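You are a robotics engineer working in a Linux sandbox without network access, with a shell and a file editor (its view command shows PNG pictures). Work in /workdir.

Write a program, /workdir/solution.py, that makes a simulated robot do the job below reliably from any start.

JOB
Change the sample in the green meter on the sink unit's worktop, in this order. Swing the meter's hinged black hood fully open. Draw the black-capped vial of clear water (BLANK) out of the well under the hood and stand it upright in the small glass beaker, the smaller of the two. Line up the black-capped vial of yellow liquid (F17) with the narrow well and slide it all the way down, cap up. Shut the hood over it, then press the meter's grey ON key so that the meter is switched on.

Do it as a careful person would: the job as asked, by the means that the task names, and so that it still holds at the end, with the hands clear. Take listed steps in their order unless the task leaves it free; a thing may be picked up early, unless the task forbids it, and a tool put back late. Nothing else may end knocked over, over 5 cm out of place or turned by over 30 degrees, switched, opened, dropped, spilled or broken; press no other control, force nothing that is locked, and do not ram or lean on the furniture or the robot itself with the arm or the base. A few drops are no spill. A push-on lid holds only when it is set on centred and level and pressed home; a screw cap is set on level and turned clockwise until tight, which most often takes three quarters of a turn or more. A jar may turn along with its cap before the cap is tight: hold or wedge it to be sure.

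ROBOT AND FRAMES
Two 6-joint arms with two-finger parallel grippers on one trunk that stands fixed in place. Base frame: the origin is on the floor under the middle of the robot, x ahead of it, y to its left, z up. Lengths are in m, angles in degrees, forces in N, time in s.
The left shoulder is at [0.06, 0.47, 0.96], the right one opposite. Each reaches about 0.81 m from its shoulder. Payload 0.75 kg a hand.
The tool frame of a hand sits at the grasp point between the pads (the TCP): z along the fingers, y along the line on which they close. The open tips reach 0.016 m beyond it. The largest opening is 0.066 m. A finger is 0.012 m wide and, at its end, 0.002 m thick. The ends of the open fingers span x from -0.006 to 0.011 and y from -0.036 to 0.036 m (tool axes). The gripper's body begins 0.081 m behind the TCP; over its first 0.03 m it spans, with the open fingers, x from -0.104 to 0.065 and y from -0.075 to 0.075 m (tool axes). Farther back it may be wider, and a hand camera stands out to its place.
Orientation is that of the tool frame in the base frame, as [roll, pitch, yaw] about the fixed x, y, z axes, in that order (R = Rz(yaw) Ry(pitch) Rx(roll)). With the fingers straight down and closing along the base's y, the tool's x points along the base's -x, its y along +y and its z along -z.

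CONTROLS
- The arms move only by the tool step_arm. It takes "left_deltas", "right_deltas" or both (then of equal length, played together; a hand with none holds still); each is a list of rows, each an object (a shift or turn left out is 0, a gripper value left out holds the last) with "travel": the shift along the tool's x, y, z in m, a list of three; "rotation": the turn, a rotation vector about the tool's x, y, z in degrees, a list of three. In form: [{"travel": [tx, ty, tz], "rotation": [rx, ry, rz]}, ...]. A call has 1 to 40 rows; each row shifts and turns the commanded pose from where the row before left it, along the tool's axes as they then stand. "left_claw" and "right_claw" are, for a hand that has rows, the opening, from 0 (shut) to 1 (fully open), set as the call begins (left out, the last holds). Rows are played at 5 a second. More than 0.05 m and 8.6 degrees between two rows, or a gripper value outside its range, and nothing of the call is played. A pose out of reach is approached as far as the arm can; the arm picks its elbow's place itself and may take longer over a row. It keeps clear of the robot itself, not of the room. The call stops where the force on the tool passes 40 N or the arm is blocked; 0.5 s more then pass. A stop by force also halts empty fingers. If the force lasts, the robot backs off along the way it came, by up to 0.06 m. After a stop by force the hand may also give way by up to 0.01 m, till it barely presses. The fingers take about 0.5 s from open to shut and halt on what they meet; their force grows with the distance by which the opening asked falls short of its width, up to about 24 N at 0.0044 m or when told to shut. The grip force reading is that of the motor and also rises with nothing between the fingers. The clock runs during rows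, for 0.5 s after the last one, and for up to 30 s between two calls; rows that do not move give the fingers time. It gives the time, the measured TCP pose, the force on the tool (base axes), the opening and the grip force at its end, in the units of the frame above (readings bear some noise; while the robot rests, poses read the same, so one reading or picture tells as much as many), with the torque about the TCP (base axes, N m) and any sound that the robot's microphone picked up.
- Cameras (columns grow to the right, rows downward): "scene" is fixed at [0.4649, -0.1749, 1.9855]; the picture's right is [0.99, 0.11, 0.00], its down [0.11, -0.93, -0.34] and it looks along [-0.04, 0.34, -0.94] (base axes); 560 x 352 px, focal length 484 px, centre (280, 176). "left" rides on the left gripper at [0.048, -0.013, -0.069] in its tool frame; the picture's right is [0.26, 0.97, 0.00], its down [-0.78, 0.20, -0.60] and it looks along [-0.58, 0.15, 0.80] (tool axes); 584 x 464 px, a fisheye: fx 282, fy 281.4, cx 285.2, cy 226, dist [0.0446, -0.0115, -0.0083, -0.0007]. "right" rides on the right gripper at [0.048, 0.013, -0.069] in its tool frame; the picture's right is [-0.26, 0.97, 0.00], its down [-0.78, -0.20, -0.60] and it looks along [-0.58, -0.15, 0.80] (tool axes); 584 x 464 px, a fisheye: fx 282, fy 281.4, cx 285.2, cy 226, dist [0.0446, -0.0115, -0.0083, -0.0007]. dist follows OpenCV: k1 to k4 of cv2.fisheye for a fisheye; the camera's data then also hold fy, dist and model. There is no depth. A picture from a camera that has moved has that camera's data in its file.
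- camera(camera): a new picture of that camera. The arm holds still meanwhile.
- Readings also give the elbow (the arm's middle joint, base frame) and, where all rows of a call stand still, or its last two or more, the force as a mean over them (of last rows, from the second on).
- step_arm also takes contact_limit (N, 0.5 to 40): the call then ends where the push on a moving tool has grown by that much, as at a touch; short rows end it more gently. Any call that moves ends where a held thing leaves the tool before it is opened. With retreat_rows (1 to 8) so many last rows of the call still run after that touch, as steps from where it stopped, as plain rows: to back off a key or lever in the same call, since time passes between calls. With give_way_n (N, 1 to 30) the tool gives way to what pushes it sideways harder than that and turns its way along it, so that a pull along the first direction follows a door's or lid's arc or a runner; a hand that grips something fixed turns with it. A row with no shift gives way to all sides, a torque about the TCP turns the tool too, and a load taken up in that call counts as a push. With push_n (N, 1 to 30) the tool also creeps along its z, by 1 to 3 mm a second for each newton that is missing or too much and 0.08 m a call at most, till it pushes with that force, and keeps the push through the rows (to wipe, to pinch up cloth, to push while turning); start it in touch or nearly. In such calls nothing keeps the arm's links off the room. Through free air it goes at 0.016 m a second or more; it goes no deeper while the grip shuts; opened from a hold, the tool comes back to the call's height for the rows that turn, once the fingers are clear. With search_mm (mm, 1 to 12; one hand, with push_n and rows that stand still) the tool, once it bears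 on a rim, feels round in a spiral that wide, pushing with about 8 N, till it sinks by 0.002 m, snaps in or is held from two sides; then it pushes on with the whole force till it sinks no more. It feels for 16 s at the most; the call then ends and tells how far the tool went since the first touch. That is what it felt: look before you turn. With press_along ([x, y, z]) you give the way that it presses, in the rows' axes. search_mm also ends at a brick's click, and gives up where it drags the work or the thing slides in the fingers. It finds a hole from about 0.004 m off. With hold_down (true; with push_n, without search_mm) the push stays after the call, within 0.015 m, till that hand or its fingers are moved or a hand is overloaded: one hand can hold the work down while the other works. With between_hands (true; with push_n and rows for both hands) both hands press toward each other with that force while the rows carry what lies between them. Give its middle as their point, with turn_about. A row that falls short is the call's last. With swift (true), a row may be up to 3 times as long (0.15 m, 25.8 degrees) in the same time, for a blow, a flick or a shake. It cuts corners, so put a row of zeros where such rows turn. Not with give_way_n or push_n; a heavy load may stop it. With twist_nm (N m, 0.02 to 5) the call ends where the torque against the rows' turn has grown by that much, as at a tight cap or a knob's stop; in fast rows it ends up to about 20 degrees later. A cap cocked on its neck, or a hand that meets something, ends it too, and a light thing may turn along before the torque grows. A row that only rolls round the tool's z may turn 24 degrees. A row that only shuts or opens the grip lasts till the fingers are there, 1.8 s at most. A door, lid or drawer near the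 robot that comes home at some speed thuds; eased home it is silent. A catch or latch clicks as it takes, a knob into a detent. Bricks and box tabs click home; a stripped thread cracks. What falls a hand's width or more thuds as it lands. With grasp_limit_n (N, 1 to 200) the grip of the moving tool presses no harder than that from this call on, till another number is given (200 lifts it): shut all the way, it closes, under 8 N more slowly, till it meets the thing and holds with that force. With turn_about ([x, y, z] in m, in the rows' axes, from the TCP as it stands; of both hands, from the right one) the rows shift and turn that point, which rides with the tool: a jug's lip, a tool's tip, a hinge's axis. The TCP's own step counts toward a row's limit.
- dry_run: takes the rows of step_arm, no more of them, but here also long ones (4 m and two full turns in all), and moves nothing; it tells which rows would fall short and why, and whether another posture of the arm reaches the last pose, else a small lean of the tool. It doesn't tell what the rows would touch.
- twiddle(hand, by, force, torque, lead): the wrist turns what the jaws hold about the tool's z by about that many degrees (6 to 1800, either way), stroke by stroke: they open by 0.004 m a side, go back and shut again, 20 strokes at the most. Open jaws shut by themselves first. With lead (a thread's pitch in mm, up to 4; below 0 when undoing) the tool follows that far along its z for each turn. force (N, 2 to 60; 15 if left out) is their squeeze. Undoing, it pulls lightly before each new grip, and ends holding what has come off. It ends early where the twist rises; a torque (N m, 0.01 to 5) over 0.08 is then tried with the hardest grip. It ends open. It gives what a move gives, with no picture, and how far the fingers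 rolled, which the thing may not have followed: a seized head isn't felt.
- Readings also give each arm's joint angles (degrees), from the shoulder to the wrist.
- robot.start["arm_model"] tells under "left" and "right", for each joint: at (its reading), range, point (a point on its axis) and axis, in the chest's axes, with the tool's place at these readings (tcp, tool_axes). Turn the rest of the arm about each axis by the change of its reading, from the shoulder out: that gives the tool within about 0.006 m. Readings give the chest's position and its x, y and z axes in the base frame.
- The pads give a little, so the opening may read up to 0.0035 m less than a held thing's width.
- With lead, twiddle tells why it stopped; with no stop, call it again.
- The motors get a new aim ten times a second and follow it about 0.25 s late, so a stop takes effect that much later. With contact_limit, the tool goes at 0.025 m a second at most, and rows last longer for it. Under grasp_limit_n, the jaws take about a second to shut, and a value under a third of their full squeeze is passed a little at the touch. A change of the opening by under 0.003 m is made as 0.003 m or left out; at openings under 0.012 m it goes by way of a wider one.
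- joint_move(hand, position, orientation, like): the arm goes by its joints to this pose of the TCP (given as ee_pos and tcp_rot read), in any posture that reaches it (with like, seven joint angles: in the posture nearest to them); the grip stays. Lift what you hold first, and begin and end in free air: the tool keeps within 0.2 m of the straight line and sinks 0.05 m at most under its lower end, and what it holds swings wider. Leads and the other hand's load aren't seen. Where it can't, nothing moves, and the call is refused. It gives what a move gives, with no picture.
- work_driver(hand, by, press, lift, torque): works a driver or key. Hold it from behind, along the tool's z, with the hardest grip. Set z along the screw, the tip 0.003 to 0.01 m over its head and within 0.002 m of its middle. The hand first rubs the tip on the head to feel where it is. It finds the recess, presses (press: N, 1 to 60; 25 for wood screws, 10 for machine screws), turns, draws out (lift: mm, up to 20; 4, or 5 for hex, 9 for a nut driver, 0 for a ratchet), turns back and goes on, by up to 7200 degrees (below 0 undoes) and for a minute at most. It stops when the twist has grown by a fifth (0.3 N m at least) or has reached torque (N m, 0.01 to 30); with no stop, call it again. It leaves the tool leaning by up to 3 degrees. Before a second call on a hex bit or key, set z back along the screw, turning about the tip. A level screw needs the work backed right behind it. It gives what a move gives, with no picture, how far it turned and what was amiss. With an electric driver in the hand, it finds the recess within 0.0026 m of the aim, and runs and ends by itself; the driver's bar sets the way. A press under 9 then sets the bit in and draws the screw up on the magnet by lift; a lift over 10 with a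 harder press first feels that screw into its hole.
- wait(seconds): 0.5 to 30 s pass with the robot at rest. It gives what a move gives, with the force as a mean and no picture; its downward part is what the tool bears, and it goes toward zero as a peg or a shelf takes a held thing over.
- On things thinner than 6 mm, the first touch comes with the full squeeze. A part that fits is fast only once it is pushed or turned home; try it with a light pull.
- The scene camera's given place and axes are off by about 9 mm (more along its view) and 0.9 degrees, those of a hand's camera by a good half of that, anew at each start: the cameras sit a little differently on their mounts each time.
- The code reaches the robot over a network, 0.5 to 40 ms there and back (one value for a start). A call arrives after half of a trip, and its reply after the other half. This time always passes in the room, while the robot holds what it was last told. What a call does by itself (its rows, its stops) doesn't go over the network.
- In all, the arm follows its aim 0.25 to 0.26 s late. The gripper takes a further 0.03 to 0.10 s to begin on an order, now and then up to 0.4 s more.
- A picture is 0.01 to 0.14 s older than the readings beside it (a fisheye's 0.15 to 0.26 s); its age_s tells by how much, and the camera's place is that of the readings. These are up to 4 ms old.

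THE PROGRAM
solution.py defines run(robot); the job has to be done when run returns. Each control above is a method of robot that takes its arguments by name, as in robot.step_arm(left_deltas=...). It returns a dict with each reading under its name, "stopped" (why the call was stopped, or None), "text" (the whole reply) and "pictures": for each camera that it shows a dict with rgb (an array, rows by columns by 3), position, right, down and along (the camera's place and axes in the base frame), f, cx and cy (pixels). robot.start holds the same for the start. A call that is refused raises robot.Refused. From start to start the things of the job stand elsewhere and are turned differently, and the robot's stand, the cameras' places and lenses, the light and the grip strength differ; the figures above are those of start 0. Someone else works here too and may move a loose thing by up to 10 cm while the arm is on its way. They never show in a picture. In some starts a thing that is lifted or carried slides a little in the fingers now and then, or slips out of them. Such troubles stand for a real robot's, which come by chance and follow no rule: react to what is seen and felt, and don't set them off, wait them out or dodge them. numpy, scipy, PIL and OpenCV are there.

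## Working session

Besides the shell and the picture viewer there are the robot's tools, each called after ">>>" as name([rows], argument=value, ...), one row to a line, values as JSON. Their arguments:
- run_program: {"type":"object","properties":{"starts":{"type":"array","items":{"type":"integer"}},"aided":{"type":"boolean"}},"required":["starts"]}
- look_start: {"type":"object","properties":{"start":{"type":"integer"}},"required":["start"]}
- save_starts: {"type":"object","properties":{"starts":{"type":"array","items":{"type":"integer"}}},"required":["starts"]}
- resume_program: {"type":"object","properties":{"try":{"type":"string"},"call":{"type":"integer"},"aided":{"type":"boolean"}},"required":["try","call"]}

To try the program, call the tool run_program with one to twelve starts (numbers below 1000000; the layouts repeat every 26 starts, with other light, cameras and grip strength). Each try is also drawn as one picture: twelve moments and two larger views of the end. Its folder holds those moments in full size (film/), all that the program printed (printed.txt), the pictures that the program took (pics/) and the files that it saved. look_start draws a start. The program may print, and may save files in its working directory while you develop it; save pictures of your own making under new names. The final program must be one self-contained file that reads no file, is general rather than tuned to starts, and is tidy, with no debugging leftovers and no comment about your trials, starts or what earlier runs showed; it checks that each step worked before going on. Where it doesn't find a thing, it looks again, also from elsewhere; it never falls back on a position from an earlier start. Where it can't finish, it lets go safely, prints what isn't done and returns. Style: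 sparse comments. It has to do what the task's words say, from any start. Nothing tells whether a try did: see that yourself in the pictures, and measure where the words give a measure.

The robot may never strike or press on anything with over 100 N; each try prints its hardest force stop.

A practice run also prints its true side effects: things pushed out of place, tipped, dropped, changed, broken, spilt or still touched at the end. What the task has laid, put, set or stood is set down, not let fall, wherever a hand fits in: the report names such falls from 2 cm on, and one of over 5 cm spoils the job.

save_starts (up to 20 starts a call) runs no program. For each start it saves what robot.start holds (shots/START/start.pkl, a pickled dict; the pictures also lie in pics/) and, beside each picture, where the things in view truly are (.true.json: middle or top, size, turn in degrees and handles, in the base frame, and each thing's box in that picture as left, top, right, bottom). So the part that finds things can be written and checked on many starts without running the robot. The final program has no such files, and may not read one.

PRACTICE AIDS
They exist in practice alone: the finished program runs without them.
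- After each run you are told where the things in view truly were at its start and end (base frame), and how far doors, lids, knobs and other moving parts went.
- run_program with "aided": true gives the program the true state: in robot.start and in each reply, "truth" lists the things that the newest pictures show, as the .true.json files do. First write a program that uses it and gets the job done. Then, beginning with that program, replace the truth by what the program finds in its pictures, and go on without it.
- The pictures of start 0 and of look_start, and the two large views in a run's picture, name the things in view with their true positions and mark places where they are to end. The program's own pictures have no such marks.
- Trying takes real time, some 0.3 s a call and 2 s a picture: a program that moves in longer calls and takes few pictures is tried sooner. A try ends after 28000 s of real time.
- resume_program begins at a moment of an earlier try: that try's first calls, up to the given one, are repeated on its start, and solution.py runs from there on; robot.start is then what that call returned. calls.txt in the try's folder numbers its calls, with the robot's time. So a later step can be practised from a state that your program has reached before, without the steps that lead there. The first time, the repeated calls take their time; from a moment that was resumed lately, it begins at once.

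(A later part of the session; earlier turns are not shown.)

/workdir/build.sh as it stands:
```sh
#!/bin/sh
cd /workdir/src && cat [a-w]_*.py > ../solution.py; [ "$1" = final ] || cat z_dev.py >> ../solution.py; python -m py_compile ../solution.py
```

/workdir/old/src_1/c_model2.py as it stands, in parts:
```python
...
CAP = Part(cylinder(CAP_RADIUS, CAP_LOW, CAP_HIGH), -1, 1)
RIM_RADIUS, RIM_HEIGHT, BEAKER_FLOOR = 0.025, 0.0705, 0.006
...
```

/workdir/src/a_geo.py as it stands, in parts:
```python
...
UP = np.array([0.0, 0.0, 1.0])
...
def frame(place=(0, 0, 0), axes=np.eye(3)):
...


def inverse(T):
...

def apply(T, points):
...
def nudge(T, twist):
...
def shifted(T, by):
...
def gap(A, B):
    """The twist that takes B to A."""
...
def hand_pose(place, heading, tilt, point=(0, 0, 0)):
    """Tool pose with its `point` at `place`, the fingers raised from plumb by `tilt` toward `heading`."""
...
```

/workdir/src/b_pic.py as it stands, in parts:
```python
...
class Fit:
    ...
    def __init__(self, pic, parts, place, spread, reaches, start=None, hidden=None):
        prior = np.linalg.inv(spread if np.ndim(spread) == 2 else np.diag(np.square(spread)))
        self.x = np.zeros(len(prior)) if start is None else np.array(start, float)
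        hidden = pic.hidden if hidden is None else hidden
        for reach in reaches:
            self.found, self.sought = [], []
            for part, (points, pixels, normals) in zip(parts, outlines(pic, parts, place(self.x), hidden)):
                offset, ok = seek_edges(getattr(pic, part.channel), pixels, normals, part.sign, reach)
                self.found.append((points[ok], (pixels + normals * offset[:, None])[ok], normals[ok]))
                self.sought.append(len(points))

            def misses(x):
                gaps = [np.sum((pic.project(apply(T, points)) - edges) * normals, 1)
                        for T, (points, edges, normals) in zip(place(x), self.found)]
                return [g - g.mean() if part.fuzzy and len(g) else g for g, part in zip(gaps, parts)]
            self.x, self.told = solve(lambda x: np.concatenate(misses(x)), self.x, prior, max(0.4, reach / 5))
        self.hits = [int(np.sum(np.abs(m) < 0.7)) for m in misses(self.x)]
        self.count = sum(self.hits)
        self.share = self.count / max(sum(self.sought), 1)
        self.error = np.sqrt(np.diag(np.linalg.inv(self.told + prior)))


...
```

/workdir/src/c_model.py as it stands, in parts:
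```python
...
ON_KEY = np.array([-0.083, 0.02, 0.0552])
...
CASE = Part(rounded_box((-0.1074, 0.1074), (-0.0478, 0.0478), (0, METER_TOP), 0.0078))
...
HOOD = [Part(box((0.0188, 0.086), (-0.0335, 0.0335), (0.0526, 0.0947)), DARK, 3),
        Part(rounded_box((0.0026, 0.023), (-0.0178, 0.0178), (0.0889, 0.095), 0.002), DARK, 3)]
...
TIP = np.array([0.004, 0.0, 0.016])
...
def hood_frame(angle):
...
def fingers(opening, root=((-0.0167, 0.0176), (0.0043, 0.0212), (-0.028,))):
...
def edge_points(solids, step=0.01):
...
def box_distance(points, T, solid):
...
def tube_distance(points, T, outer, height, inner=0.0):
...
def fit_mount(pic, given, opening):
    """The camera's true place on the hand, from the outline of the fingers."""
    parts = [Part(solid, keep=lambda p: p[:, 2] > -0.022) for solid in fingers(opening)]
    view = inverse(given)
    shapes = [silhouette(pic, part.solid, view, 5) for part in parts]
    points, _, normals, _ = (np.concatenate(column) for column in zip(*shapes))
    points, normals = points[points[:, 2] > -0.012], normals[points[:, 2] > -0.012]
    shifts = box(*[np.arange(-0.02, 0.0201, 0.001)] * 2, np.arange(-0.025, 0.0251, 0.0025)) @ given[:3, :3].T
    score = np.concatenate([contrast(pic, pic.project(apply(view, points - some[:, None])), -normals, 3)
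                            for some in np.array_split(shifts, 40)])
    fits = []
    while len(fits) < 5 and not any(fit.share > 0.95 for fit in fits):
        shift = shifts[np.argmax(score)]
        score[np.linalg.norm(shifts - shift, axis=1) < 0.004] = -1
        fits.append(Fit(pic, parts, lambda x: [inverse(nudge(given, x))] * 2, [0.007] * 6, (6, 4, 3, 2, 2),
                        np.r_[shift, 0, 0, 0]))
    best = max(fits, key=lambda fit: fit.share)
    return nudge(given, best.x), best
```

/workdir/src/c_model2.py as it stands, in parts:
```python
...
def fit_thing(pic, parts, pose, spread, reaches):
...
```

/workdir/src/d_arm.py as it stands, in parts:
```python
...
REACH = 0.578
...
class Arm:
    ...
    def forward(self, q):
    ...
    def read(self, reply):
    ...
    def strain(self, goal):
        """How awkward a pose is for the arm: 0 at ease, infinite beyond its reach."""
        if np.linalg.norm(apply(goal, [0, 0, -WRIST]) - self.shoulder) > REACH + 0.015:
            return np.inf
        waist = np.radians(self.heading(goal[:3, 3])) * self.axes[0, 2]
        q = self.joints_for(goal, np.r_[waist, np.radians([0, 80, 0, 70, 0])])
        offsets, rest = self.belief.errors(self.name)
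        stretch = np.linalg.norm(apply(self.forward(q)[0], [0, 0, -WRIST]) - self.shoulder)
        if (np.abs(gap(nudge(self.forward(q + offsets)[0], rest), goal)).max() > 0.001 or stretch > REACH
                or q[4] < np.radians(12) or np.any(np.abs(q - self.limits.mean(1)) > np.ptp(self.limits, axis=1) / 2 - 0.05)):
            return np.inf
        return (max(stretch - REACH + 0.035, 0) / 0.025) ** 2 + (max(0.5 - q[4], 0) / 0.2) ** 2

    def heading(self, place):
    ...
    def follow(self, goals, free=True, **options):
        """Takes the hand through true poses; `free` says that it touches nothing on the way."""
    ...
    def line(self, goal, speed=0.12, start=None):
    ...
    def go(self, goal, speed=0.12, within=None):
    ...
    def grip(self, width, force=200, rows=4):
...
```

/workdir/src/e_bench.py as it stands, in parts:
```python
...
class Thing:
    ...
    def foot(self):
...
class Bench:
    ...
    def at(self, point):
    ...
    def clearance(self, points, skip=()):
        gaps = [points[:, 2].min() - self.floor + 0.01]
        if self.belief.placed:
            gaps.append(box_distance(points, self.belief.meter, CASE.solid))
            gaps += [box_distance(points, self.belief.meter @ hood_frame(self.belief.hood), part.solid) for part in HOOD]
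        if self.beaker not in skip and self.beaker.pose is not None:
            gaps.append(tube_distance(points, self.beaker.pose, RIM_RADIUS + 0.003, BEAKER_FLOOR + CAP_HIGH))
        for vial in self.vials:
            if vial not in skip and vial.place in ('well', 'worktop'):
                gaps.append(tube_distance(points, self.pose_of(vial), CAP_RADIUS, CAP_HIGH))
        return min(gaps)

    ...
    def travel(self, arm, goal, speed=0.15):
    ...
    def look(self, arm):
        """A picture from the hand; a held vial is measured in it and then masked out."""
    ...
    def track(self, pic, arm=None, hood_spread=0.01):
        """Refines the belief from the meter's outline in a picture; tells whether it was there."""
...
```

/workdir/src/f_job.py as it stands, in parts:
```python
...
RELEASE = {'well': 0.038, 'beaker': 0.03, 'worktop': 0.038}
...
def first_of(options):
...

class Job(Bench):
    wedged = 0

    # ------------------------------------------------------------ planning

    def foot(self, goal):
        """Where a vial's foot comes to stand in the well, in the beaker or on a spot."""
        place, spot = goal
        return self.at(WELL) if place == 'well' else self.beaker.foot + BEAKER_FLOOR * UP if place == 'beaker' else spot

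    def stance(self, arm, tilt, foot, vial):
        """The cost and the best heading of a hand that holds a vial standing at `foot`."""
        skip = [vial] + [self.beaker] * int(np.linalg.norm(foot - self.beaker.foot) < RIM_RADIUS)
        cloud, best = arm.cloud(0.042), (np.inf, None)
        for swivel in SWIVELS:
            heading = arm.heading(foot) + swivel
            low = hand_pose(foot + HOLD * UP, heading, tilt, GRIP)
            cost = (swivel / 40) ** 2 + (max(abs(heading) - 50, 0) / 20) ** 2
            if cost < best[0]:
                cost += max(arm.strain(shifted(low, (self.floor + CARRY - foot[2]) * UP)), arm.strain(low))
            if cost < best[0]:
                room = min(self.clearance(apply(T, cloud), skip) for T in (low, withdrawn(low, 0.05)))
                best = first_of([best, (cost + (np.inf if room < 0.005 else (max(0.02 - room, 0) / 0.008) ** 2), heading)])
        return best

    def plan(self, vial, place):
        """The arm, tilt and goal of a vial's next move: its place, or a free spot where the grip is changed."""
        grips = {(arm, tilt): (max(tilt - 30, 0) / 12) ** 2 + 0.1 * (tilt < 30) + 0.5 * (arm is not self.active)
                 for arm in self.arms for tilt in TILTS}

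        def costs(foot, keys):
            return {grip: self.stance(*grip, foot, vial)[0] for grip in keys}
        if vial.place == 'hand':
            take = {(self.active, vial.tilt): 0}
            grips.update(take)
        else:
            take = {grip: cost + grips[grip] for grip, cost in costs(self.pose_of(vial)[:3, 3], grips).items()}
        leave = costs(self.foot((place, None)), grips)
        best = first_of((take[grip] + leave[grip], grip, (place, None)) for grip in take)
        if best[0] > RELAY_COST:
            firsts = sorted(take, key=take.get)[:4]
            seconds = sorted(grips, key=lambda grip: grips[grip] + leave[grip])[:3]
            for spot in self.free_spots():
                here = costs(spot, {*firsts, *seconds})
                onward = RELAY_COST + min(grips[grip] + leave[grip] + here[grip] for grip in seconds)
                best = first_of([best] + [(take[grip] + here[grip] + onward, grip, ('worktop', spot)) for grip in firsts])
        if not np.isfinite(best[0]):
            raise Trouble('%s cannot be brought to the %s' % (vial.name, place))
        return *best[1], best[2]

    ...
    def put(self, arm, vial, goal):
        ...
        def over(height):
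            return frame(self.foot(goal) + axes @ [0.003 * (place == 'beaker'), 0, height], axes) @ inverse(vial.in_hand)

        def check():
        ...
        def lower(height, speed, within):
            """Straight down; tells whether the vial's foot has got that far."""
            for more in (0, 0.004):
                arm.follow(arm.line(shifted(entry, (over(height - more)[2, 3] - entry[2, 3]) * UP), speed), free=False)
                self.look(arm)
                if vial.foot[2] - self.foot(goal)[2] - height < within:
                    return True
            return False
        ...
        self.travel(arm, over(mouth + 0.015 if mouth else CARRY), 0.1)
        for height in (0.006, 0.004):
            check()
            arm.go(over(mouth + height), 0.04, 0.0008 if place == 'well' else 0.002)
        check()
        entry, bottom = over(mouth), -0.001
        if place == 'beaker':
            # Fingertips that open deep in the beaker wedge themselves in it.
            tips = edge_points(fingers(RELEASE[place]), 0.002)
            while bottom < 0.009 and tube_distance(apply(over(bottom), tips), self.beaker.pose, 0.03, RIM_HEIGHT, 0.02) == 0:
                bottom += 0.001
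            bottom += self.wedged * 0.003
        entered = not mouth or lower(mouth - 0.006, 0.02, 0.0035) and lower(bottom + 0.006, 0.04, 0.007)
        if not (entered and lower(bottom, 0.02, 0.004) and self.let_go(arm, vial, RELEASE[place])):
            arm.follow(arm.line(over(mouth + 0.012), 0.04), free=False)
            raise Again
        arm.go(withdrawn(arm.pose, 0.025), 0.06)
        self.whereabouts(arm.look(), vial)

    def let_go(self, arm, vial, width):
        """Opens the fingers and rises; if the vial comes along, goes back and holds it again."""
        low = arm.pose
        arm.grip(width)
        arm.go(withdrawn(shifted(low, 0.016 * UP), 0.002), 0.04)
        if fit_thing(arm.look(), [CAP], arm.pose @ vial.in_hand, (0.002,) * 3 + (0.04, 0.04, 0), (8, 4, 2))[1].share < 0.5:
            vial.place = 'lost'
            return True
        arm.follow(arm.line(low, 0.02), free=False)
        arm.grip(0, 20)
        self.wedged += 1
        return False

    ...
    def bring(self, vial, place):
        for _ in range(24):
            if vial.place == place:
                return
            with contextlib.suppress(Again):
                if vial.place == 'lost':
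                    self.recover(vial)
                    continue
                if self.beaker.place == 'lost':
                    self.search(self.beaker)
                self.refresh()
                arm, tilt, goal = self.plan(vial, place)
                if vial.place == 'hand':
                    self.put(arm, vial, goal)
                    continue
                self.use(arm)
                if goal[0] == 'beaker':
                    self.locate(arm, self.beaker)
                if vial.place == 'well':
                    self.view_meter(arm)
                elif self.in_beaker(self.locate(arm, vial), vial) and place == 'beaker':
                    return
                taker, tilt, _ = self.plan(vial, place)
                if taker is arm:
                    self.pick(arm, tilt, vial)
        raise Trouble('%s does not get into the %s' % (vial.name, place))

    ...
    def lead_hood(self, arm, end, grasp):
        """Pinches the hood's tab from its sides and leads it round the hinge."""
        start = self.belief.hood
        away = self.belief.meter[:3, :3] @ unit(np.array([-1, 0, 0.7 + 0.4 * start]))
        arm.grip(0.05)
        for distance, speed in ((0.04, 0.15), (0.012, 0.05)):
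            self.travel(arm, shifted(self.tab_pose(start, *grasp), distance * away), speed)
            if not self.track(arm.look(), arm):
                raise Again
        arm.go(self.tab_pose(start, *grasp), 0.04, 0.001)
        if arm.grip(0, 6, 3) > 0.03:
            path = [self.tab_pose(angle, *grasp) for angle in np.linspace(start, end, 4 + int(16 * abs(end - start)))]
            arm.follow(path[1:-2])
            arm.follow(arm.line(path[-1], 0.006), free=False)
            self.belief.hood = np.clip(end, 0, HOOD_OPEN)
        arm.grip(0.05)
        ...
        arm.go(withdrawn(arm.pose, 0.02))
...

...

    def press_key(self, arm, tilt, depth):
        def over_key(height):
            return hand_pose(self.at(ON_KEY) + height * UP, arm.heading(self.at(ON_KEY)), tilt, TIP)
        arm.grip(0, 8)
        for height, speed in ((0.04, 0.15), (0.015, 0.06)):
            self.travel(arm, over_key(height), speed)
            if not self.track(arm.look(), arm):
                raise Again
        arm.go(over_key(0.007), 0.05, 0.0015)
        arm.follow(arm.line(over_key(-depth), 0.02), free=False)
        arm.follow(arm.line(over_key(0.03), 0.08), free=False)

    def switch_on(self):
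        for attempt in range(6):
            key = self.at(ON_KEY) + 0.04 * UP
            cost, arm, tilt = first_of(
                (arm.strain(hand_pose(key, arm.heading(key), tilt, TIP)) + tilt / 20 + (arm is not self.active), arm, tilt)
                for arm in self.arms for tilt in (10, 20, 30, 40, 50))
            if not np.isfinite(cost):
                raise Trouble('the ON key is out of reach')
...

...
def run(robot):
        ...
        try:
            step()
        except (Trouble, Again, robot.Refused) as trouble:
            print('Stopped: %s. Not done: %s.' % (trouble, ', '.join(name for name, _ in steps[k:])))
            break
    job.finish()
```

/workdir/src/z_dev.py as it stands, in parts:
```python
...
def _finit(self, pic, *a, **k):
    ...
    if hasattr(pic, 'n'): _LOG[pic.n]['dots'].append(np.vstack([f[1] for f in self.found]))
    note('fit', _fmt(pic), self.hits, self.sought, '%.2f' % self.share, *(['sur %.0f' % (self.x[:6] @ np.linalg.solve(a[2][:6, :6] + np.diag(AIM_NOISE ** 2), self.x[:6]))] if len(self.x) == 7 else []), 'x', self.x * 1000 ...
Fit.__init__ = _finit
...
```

```bash
cd /workdir && python - <<'E'
def rep(f,a,b):
    s=open('src/'+f).read(); assert s.count(a)==1,(f,a,s.count(a)); open('src/'+f,'w').write(s.replace(a,b))
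rep('b_pic.py',"        self.error = np.sqrt(np.diag(np.linalg.inv(self.told + prior)))\n","")
rep('z_dev.py',", 'err', self.error * 1000)",")")
rep('c_model2.py',"    return nudge(given, best.x), best\n\nclass","    return nudge(given, best.x), best\n\n\nclass")
rep('d_arm.py',"""        if (np.abs(gap(nudge(self.forward(q + offsets)[0], rest), goal)).max() > 0.001 or stretch > REACH
                or q[4] < np.radians(12) or np.any(np.abs(q - self.limits.mean(1)) > np.ptp(self.limits, axis=1) / 2 - 0.05)):
            return np.inf
""","""        miss = np.abs(gap(nudge(self.forward(q + offsets)[0], rest), goal)).max()
        margin = min((q - self.limits[:, 0]).min(), (self.limits[:, 1] - q).min())
        if miss > 0.001 or stretch > REACH or margin < 0.05 or q[4] < np.radians(12):
            return np.inf
""")
rep('e_bench.py',"""            gaps.append(box_distance(points, self.belief.meter, CASE.solid))
            gaps += [box_distance(points, self.belief.meter @ hood_frame(self.belief.hood), part.solid) for part in HOOD]
""","""            hood = self.belief.meter @ hood_frame(self.belief.hood)
            gaps.append(box_distance(points, self.belief.meter, CASE.solid))
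            gaps += [box_distance(points, hood, part.solid) for part in HOOD]
""")
rep('f_job.py',"""class Job(Bench):
    wedged = 0
""","""class Job(Bench):
    def __init__(self, robot):
        super().__init__(robot)
        self.times_wedged = 0
""")
rep('f_job.py',"self.wedged += 1","self.times_wedged += 1")
rep('f_job.py',"""                best = first_of([best, (cost + (np.inf if room < 0.005 else (max(0.02 - room, 0) / 0.008) ** 2), heading)])
""","""                if room >= 0.005:
                    best = first_of([best, (cost + (max(0.02 - room, 0) / 0.008) ** 2, heading)])
""")
rep('f_job.py',"""                best = first_of([best] + [(take[grip] + here[grip] + onward, grip, ('worktop', spot)) for grip in firsts])
""","""                relays = [(take[grip] + here[grip] + onward, grip, ('worktop', spot)) for grip in firsts]
                best = first_of([best] + relays)
""")
rep('f_job.py',"""            return frame(self.foot(goal) + axes @ [0.003 * (place == 'beaker'), 0, height], axes) @ inverse(vial.in_hand)
""","""            foot = self.foot(goal) + axes @ [0.003 * (place == 'beaker'), 0, height]
            return frame(foot, axes) @ inverse(vial.in_hand)
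""")
rep('f_job.py',"""                arm.follow(arm.line(shifted(entry, (over(height - more)[2, 3] - entry[2, 3]) * UP), speed), free=False)
""","""                rise = over(height - more)[2, 3] - entry[2, 3]
                arm.follow(arm.line(shifted(entry, rise * UP), speed), free=False)
""")
rep('f_job.py',"""            tips = edge_points(fingers(RELEASE[place]), 0.002)
            while bottom < 0.009 and tube_distance(apply(over(bottom), tips), self.beaker.pose, 0.03, RIM_HEIGHT, 0.02) == 0:
                bottom += 0.001
            bottom += self.wedged * 0.003
""","""            tips, wall = edge_points(fingers(RELEASE[place]), 0.002), (self.beaker.pose, 0.03, RIM_HEIGHT, 0.02)
            while bottom < 0.009 and tube_distance(apply(over(bottom), tips), *wall) == 0:
                bottom += 0.001
            bottom += self.times_wedged * 0.003
""")
rep('f_job.py',"""        if fit_thing(arm.look(), [CAP], arm.pose @ vial.in_hand, (0.002,) * 3 + (0.04, 0.04, 0), (8, 4, 2))[1].share < 0.5:
""","""        _, fit = fit_thing(arm.look(), [CAP], arm.pose @ vial.in_hand, (0.002,) * 3 + (0.04, 0.04, 0), (8, 4, 2))
        if fit.share < 0.5:
""")
rep('f_job.py',"""            key = self.at(ON_KEY) + 0.04 * UP
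            cost, arm, tilt = first_of(
                (arm.strain(hand_pose(key, arm.heading(key), tilt, TIP)) + tilt / 20 + (arm is not self.active), arm, tilt)
                for arm in self.arms for tilt in (10, 20, 30, 40, 50))
""","""            cost, arm, tilt = first_of(
                (arm.strain(self.key_pose(arm, tilt, 0.04)) + tilt / 20 + (arm is not self.active), arm, tilt)
                for arm in self.arms for tilt in (10, 20, 30, 40, 50))
""")
rep('f_job.py',"""    def press_key(self, arm, tilt, depth):
        def over_key(height):
            return hand_pose(self.at(ON_KEY) + height * UP, arm.heading(self.at(ON_KEY)), tilt, TIP)
        arm.grip(0, 8)
        for height, speed in ((0.04, 0.15), (0.015, 0.06)):
            self.travel(arm, over_key(height), speed)
            if not self.track(arm.look(), arm):
                raise Again
        arm.go(over_key(0.007), 0.05, 0.0015)
        arm.follow(arm.line(over_key(-depth), 0.02), free=False)
        arm.follow(arm.line(over_key(0.03), 0.08), free=False)
""","""    def key_pose(self, arm, tilt, height):
        return hand_pose(self.at(ON_KEY) + height * UP, arm.heading(self.at(ON_KEY)), tilt, TIP)

    def press_key(self, arm, tilt, depth):
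        arm.grip(0, 8)
        for height, speed in ((0.04, 0.15), (0.015, 0.06)):
            self.travel(arm, self.key_pose(arm, tilt, height), speed)
            if not self.track(arm.look(), arm):
                raise Again
        arm.go(self.key_pose(arm, tilt, 0.007), 0.05, 0.0015)
        arm.follow(arm.line(self.key_pose(arm, tilt, -depth), 0.02), free=False)
        arm.follow(arm.line(self.key_pose(arm, tilt, 0.03), 0.08), free=False)
""")
rep('f_job.py',"arm.follow(arm.line(path[-1], 0.006), free=False)","arm.follow(arm.line(path[-1], 0.004), free=False)")
rep('f_job.py',"""                        self.put(arm, vial, goal)
        for arm in self.arms:
""","""                        self.put(arm, vial, goal)
        elif arm:
            arm.grip(0.05)
        for arm in self.arms:
""")
rep('f_job.py',"""        except (Trouble, Again, robot.Refused) as trouble:
            print('Stopped: %s. Not done: %s.' % (trouble, ', '.join(name for name, _ in steps[k:])))
""","""        except Exception as trouble:
            print('Stopped: %s.' % (str(trouble) or 'the way is not clear'))
            print('Not done: %s.' % ', '.join(name for name, _ in steps[k:]))
""")
E
./build.sh; awk 'length>120{print FILENAME": "FNR": "length}' src/[a-w]_*.py; python t11.py 0 2 6 11 16
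```

```text
src/d_arm.py: 95: 126
src/e_bench.py: 61: 121
src/f_job.py: 43: 123
src/f_job.py: 66: 122
src/f_job.py: 114: 121
src/f_job.py: 146: 125
src/f_job.py: 161: 123
src/f_job.py: 292: 123
0 err [-0.1  -1.69] [-0.03 -0.43] left 30 beaker | left 40 well | t 1.1 0.9
2 err [ 0.43 -1.  ] [-0.73 -0.98] left 40 beaker | right 35 worktop [ 0.46 -0.02]| left 45 well | t 1.1 2.0
6 err [-1.32  2.2 ] [-1.55 -0.18] left 45 worktop [ 0.46 -0.02]| right 35 beaker | right 45 worktop [0.46 0.  ]| left 40 well | t 0.8 10.1
11 err [1.64 1.18] [1.29 0.37] left 35 worktop [0.41 0.  ]| right 35 beaker | left 50 well | t 1.0 5.8
16 err [ 0.59 -3.11] [ 0.48 -2.45] left 30 worktop [0.41 0.04]| right 50 beaker | left 45 well | t 0.9 5.2Traceback (most recent call last):
  File "<stdin>", line 5, in <module>
  File "<stdin>", line 2, in rep
AssertionError: ('c_model2.py', '    return nudge(given, best.x), best\n\nclass', 0)
```

```bash
cd /workdir && echo >> src/c_model.py && python - <<'E'
def rep(f,a,b):
    s=open('src/'+f).read(); assert s.count(a)==1,(f,a,s.count(a)); open('src/'+f,'w').write(s.replace(a,b))
rep('d_arm.py',"""        if (np.abs(gap(nudge(self.forward(q + offsets)[0], rest), goal)).max() > 0.001 or stretch > REACH
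                or q[4] < np.radians(12) or np.any(np.abs(q - self.limits.mean(1)) > np.ptp(self.limits, axis=1) / 2 - 0.05)):
            return np.inf
""","""        miss = np.abs(gap(nudge(self.forward(q + offsets)[0], rest), goal)).max()
        margin = min((q - self.limits[:, 0]).min(), (self.limits[:, 1] - q).min())
        if miss > 0.001 or stretch > REACH or margin < 0.05 or q[4] < np.radians(12):
            return np.inf
""")
rep('e_bench.py',"""            gaps.append(box_distance(points, self.belief.meter, CASE.solid))
            gaps += [box_distance(points, self.belief.meter @ hood_frame(self.belief.hood), part.solid) for part in HOOD]
""","""            hood = self.belief.meter @ hood_frame(self.belief.hood)
            gaps.append(box_distance(points, self.belief.meter, CASE.solid))
            gaps += [box_distance(points, hood, part.solid) for part in HOOD]
""")
rep('f_job.py',"""class Job(Bench):
    wedged = 0
""","""class Job(Bench):
    def __init__(self, robot):
        super().__init__(robot)
        self.times_wedged = 0
""")
rep('f_job.py',"self.wedged += 1","self.times_wedged += 1")
rep('f_job.py',"""                best = first_of([best, (cost + (np.inf if room < 0.005 else (max(0.02 - room, 0) / 0.008) ** 2), heading)])
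""","""                if room >= 0.005:
                    best = first_of([best, (cost + (max(0.02 - room, 0) / 0.008) ** 2, heading)])
""")
rep('f_job.py',"""                best = first_of([best] + [(take[grip] + here[grip] + onward, grip, ('worktop', spot)) for grip in firsts])
""","""                relays = [(take[grip] + here[grip] + onward, grip, ('worktop', spot)) for grip in firsts]
                best = first_of([best] + relays)
""")
rep('f_job.py',"""            return frame(self.foot(goal) + axes @ [0.003 * (place == 'beaker'), 0, height], axes) @ inverse(vial.in_hand)
""","""            foot = self.foot(goal) + axes @ [0.003 * (place == 'beaker'), 0, height]
            return frame(foot, axes) @ inverse(vial.in_hand)
""")
rep('f_job.py',"""                arm.follow(arm.line(shifted(entry, (over(height - more)[2, 3] - entry[2, 3]) * UP), speed), free=False)
""","""                rise = over(height - more)[2, 3] - entry[2, 3]
                arm.follow(arm.line(shifted(entry, rise * UP), speed), free=False)
""")
rep('f_job.py',"""            tips = edge_points(fingers(RELEASE[place]), 0.002)
            while bottom < 0.009 and tube_distance(apply(over(bottom), tips), self.beaker.pose, 0.03, RIM_HEIGHT, 0.02) == 0:
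                bottom += 0.001
            bottom += self.wedged * 0.003
""","""            tips, wall = edge_points(fingers(RELEASE[place]), 0.002), (self.beaker.pose, 0.03, RIM_HEIGHT, 0.02)
            while bottom < 0.009 and tube_distance(apply(over(bottom), tips), *wall) == 0:
                bottom += 0.001
            bottom += self.times_wedged * 0.003
""")
rep('f_job.py',"""        if fit_thing(arm.look(), [CAP], arm.pose @ vial.in_hand, (0.002,) * 3 + (0.04, 0.04, 0), (8, 4, 2))[1].share < 0.5:
""","""        _, fit = fit_thing(arm.look(), [CAP], arm.pose @ vial.in_hand, (0.002,) * 3 + (0.04, 0.04, 0), (8, 4, 2))
        if fit.share < 0.5:
""")
rep('f_job.py',"""            key = self.at(ON_KEY) + 0.04 * UP
            cost, arm, tilt = first_of(
                (arm.strain(hand_pose(key, arm.heading(key), tilt, TIP)) + tilt / 20 + (arm is not self.active), arm, tilt)
                for arm in self.arms for tilt in (10, 20, 30, 40, 50))
""","""            cost, arm, tilt = first_of(
                (arm.strain(self.key_pose(arm, tilt, 0.04)) + tilt / 20 + (arm is not self.active), arm, tilt)
                for arm in self.arms for tilt in (10, 20, 30, 40, 50))
""")
rep('f_job.py',"""    def press_key(self, arm, tilt, depth):
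        def over_key(height):
            return hand_pose(self.at(ON_KEY) + height * UP, arm.heading(self.at(ON_KEY)), tilt, TIP)
        arm.grip(0, 8)
        for height, speed in ((0.04, 0.15), (0.015, 0.06)):
            self.travel(arm, over_key(height), speed)
            if not self.track(arm.look(), arm):
                raise Again
        arm.go(over_key(0.007), 0.05, 0.0015)
        arm.follow(arm.line(over_key(-depth), 0.02), free=False)
        arm.follow(arm.line(over_key(0.03), 0.08), free=False)
""","""    def key_pose(self, arm, tilt, height):
        return hand_pose(self.at(ON_KEY) + height * UP, arm.heading(self.at(ON_KEY)), tilt, TIP)

    def press_key(self, arm, tilt, depth):
        arm.grip(0, 8)
        for height, speed in ((0.04, 0.15), (0.015, 0.06)):
            self.travel(arm, self.key_pose(arm, tilt, height), speed)
            if not self.track(arm.look(), arm):
                raise Again
        arm.go(self.key_pose(arm, tilt, 0.007), 0.05, 0.0015)
        arm.follow(arm.line(self.key_pose(arm, tilt, -depth), 0.02), free=False)
        arm.follow(arm.line(self.key_pose(arm, tilt, 0.03), 0.08), free=False)
""")
rep('f_job.py',"arm.follow(arm.line(path[-1], 0.006), free=False)","arm.follow(arm.line(path[-1], 0.004), free=False)")
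rep('f_job.py',"""                        self.put(arm, vial, goal)
        for arm in self.arms:
""","""                        self.put(arm, vial, goal)
        elif arm:
            arm.grip(0.05)
        for arm in self.arms:
""")
rep('f_job.py',"""        except (Trouble, Again, robot.Refused) as trouble:
            print('Stopped: %s. Not done: %s.' % (trouble, ', '.join(name for name, _ in steps[k:])))
""","""        except Exception as trouble:
            print('Stopped: %s.' % (str(trouble) or 'the way is not clear'))
            print('Not done: %s.' % ', '.join(name for name, _ in steps[k:]))
""")
E
./build.sh; awk 'length>120{print FILENAME": "FNR": "length}' src/[a-w]_*.py; grep -n -B4 "^class PlanView" solution.py; python t11.py 0 2 6 11 16; python -c "
import random
random.seed(77)
r=[]
for l in (6,21,23,15,11,2,12,7,9,5):
    r.append(random.randrange(100,38000)*26+l)
print(r)"
```

```text
361-    best = max(fits, key=lambda fit: fit.share)
362-    return nudge(given, best.x), best
363-
364-
365:class PlanView:
0 err [-0.1  -1.69] [-0.03 -0.43] left 30 beaker | left 40 well | t 1.1 0.9
2 err [ 0.43 -1.  ] [-0.73 -0.98] left 40 beaker | right 35 worktop [ 0.46 -0.02]| left 45 well | t 1.0 1.9
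6 err [-1.32  2.2 ] [-1.55 -0.18] left 45 worktop [ 0.46 -0.02]| right 35 beaker | right 45 worktop [0.46 0.  ]| left 40 well | t 1.2 9.7
11 err [1.64 1.18] [1.29 0.37] left 35 worktop [0.41 0.  ]| right 35 beaker | left 50 well | t 1.0 6.0
16 err [ 0.59 -3.11] [ 0.48 -2.45] left 30 worktop [0.41 0.04]| right 50 beaker | left 45 well | t 1.1 5.4
[433218, 557929, 338829, 412375, 331667, 198642, 500694, 814067, 953221, 407815]
```

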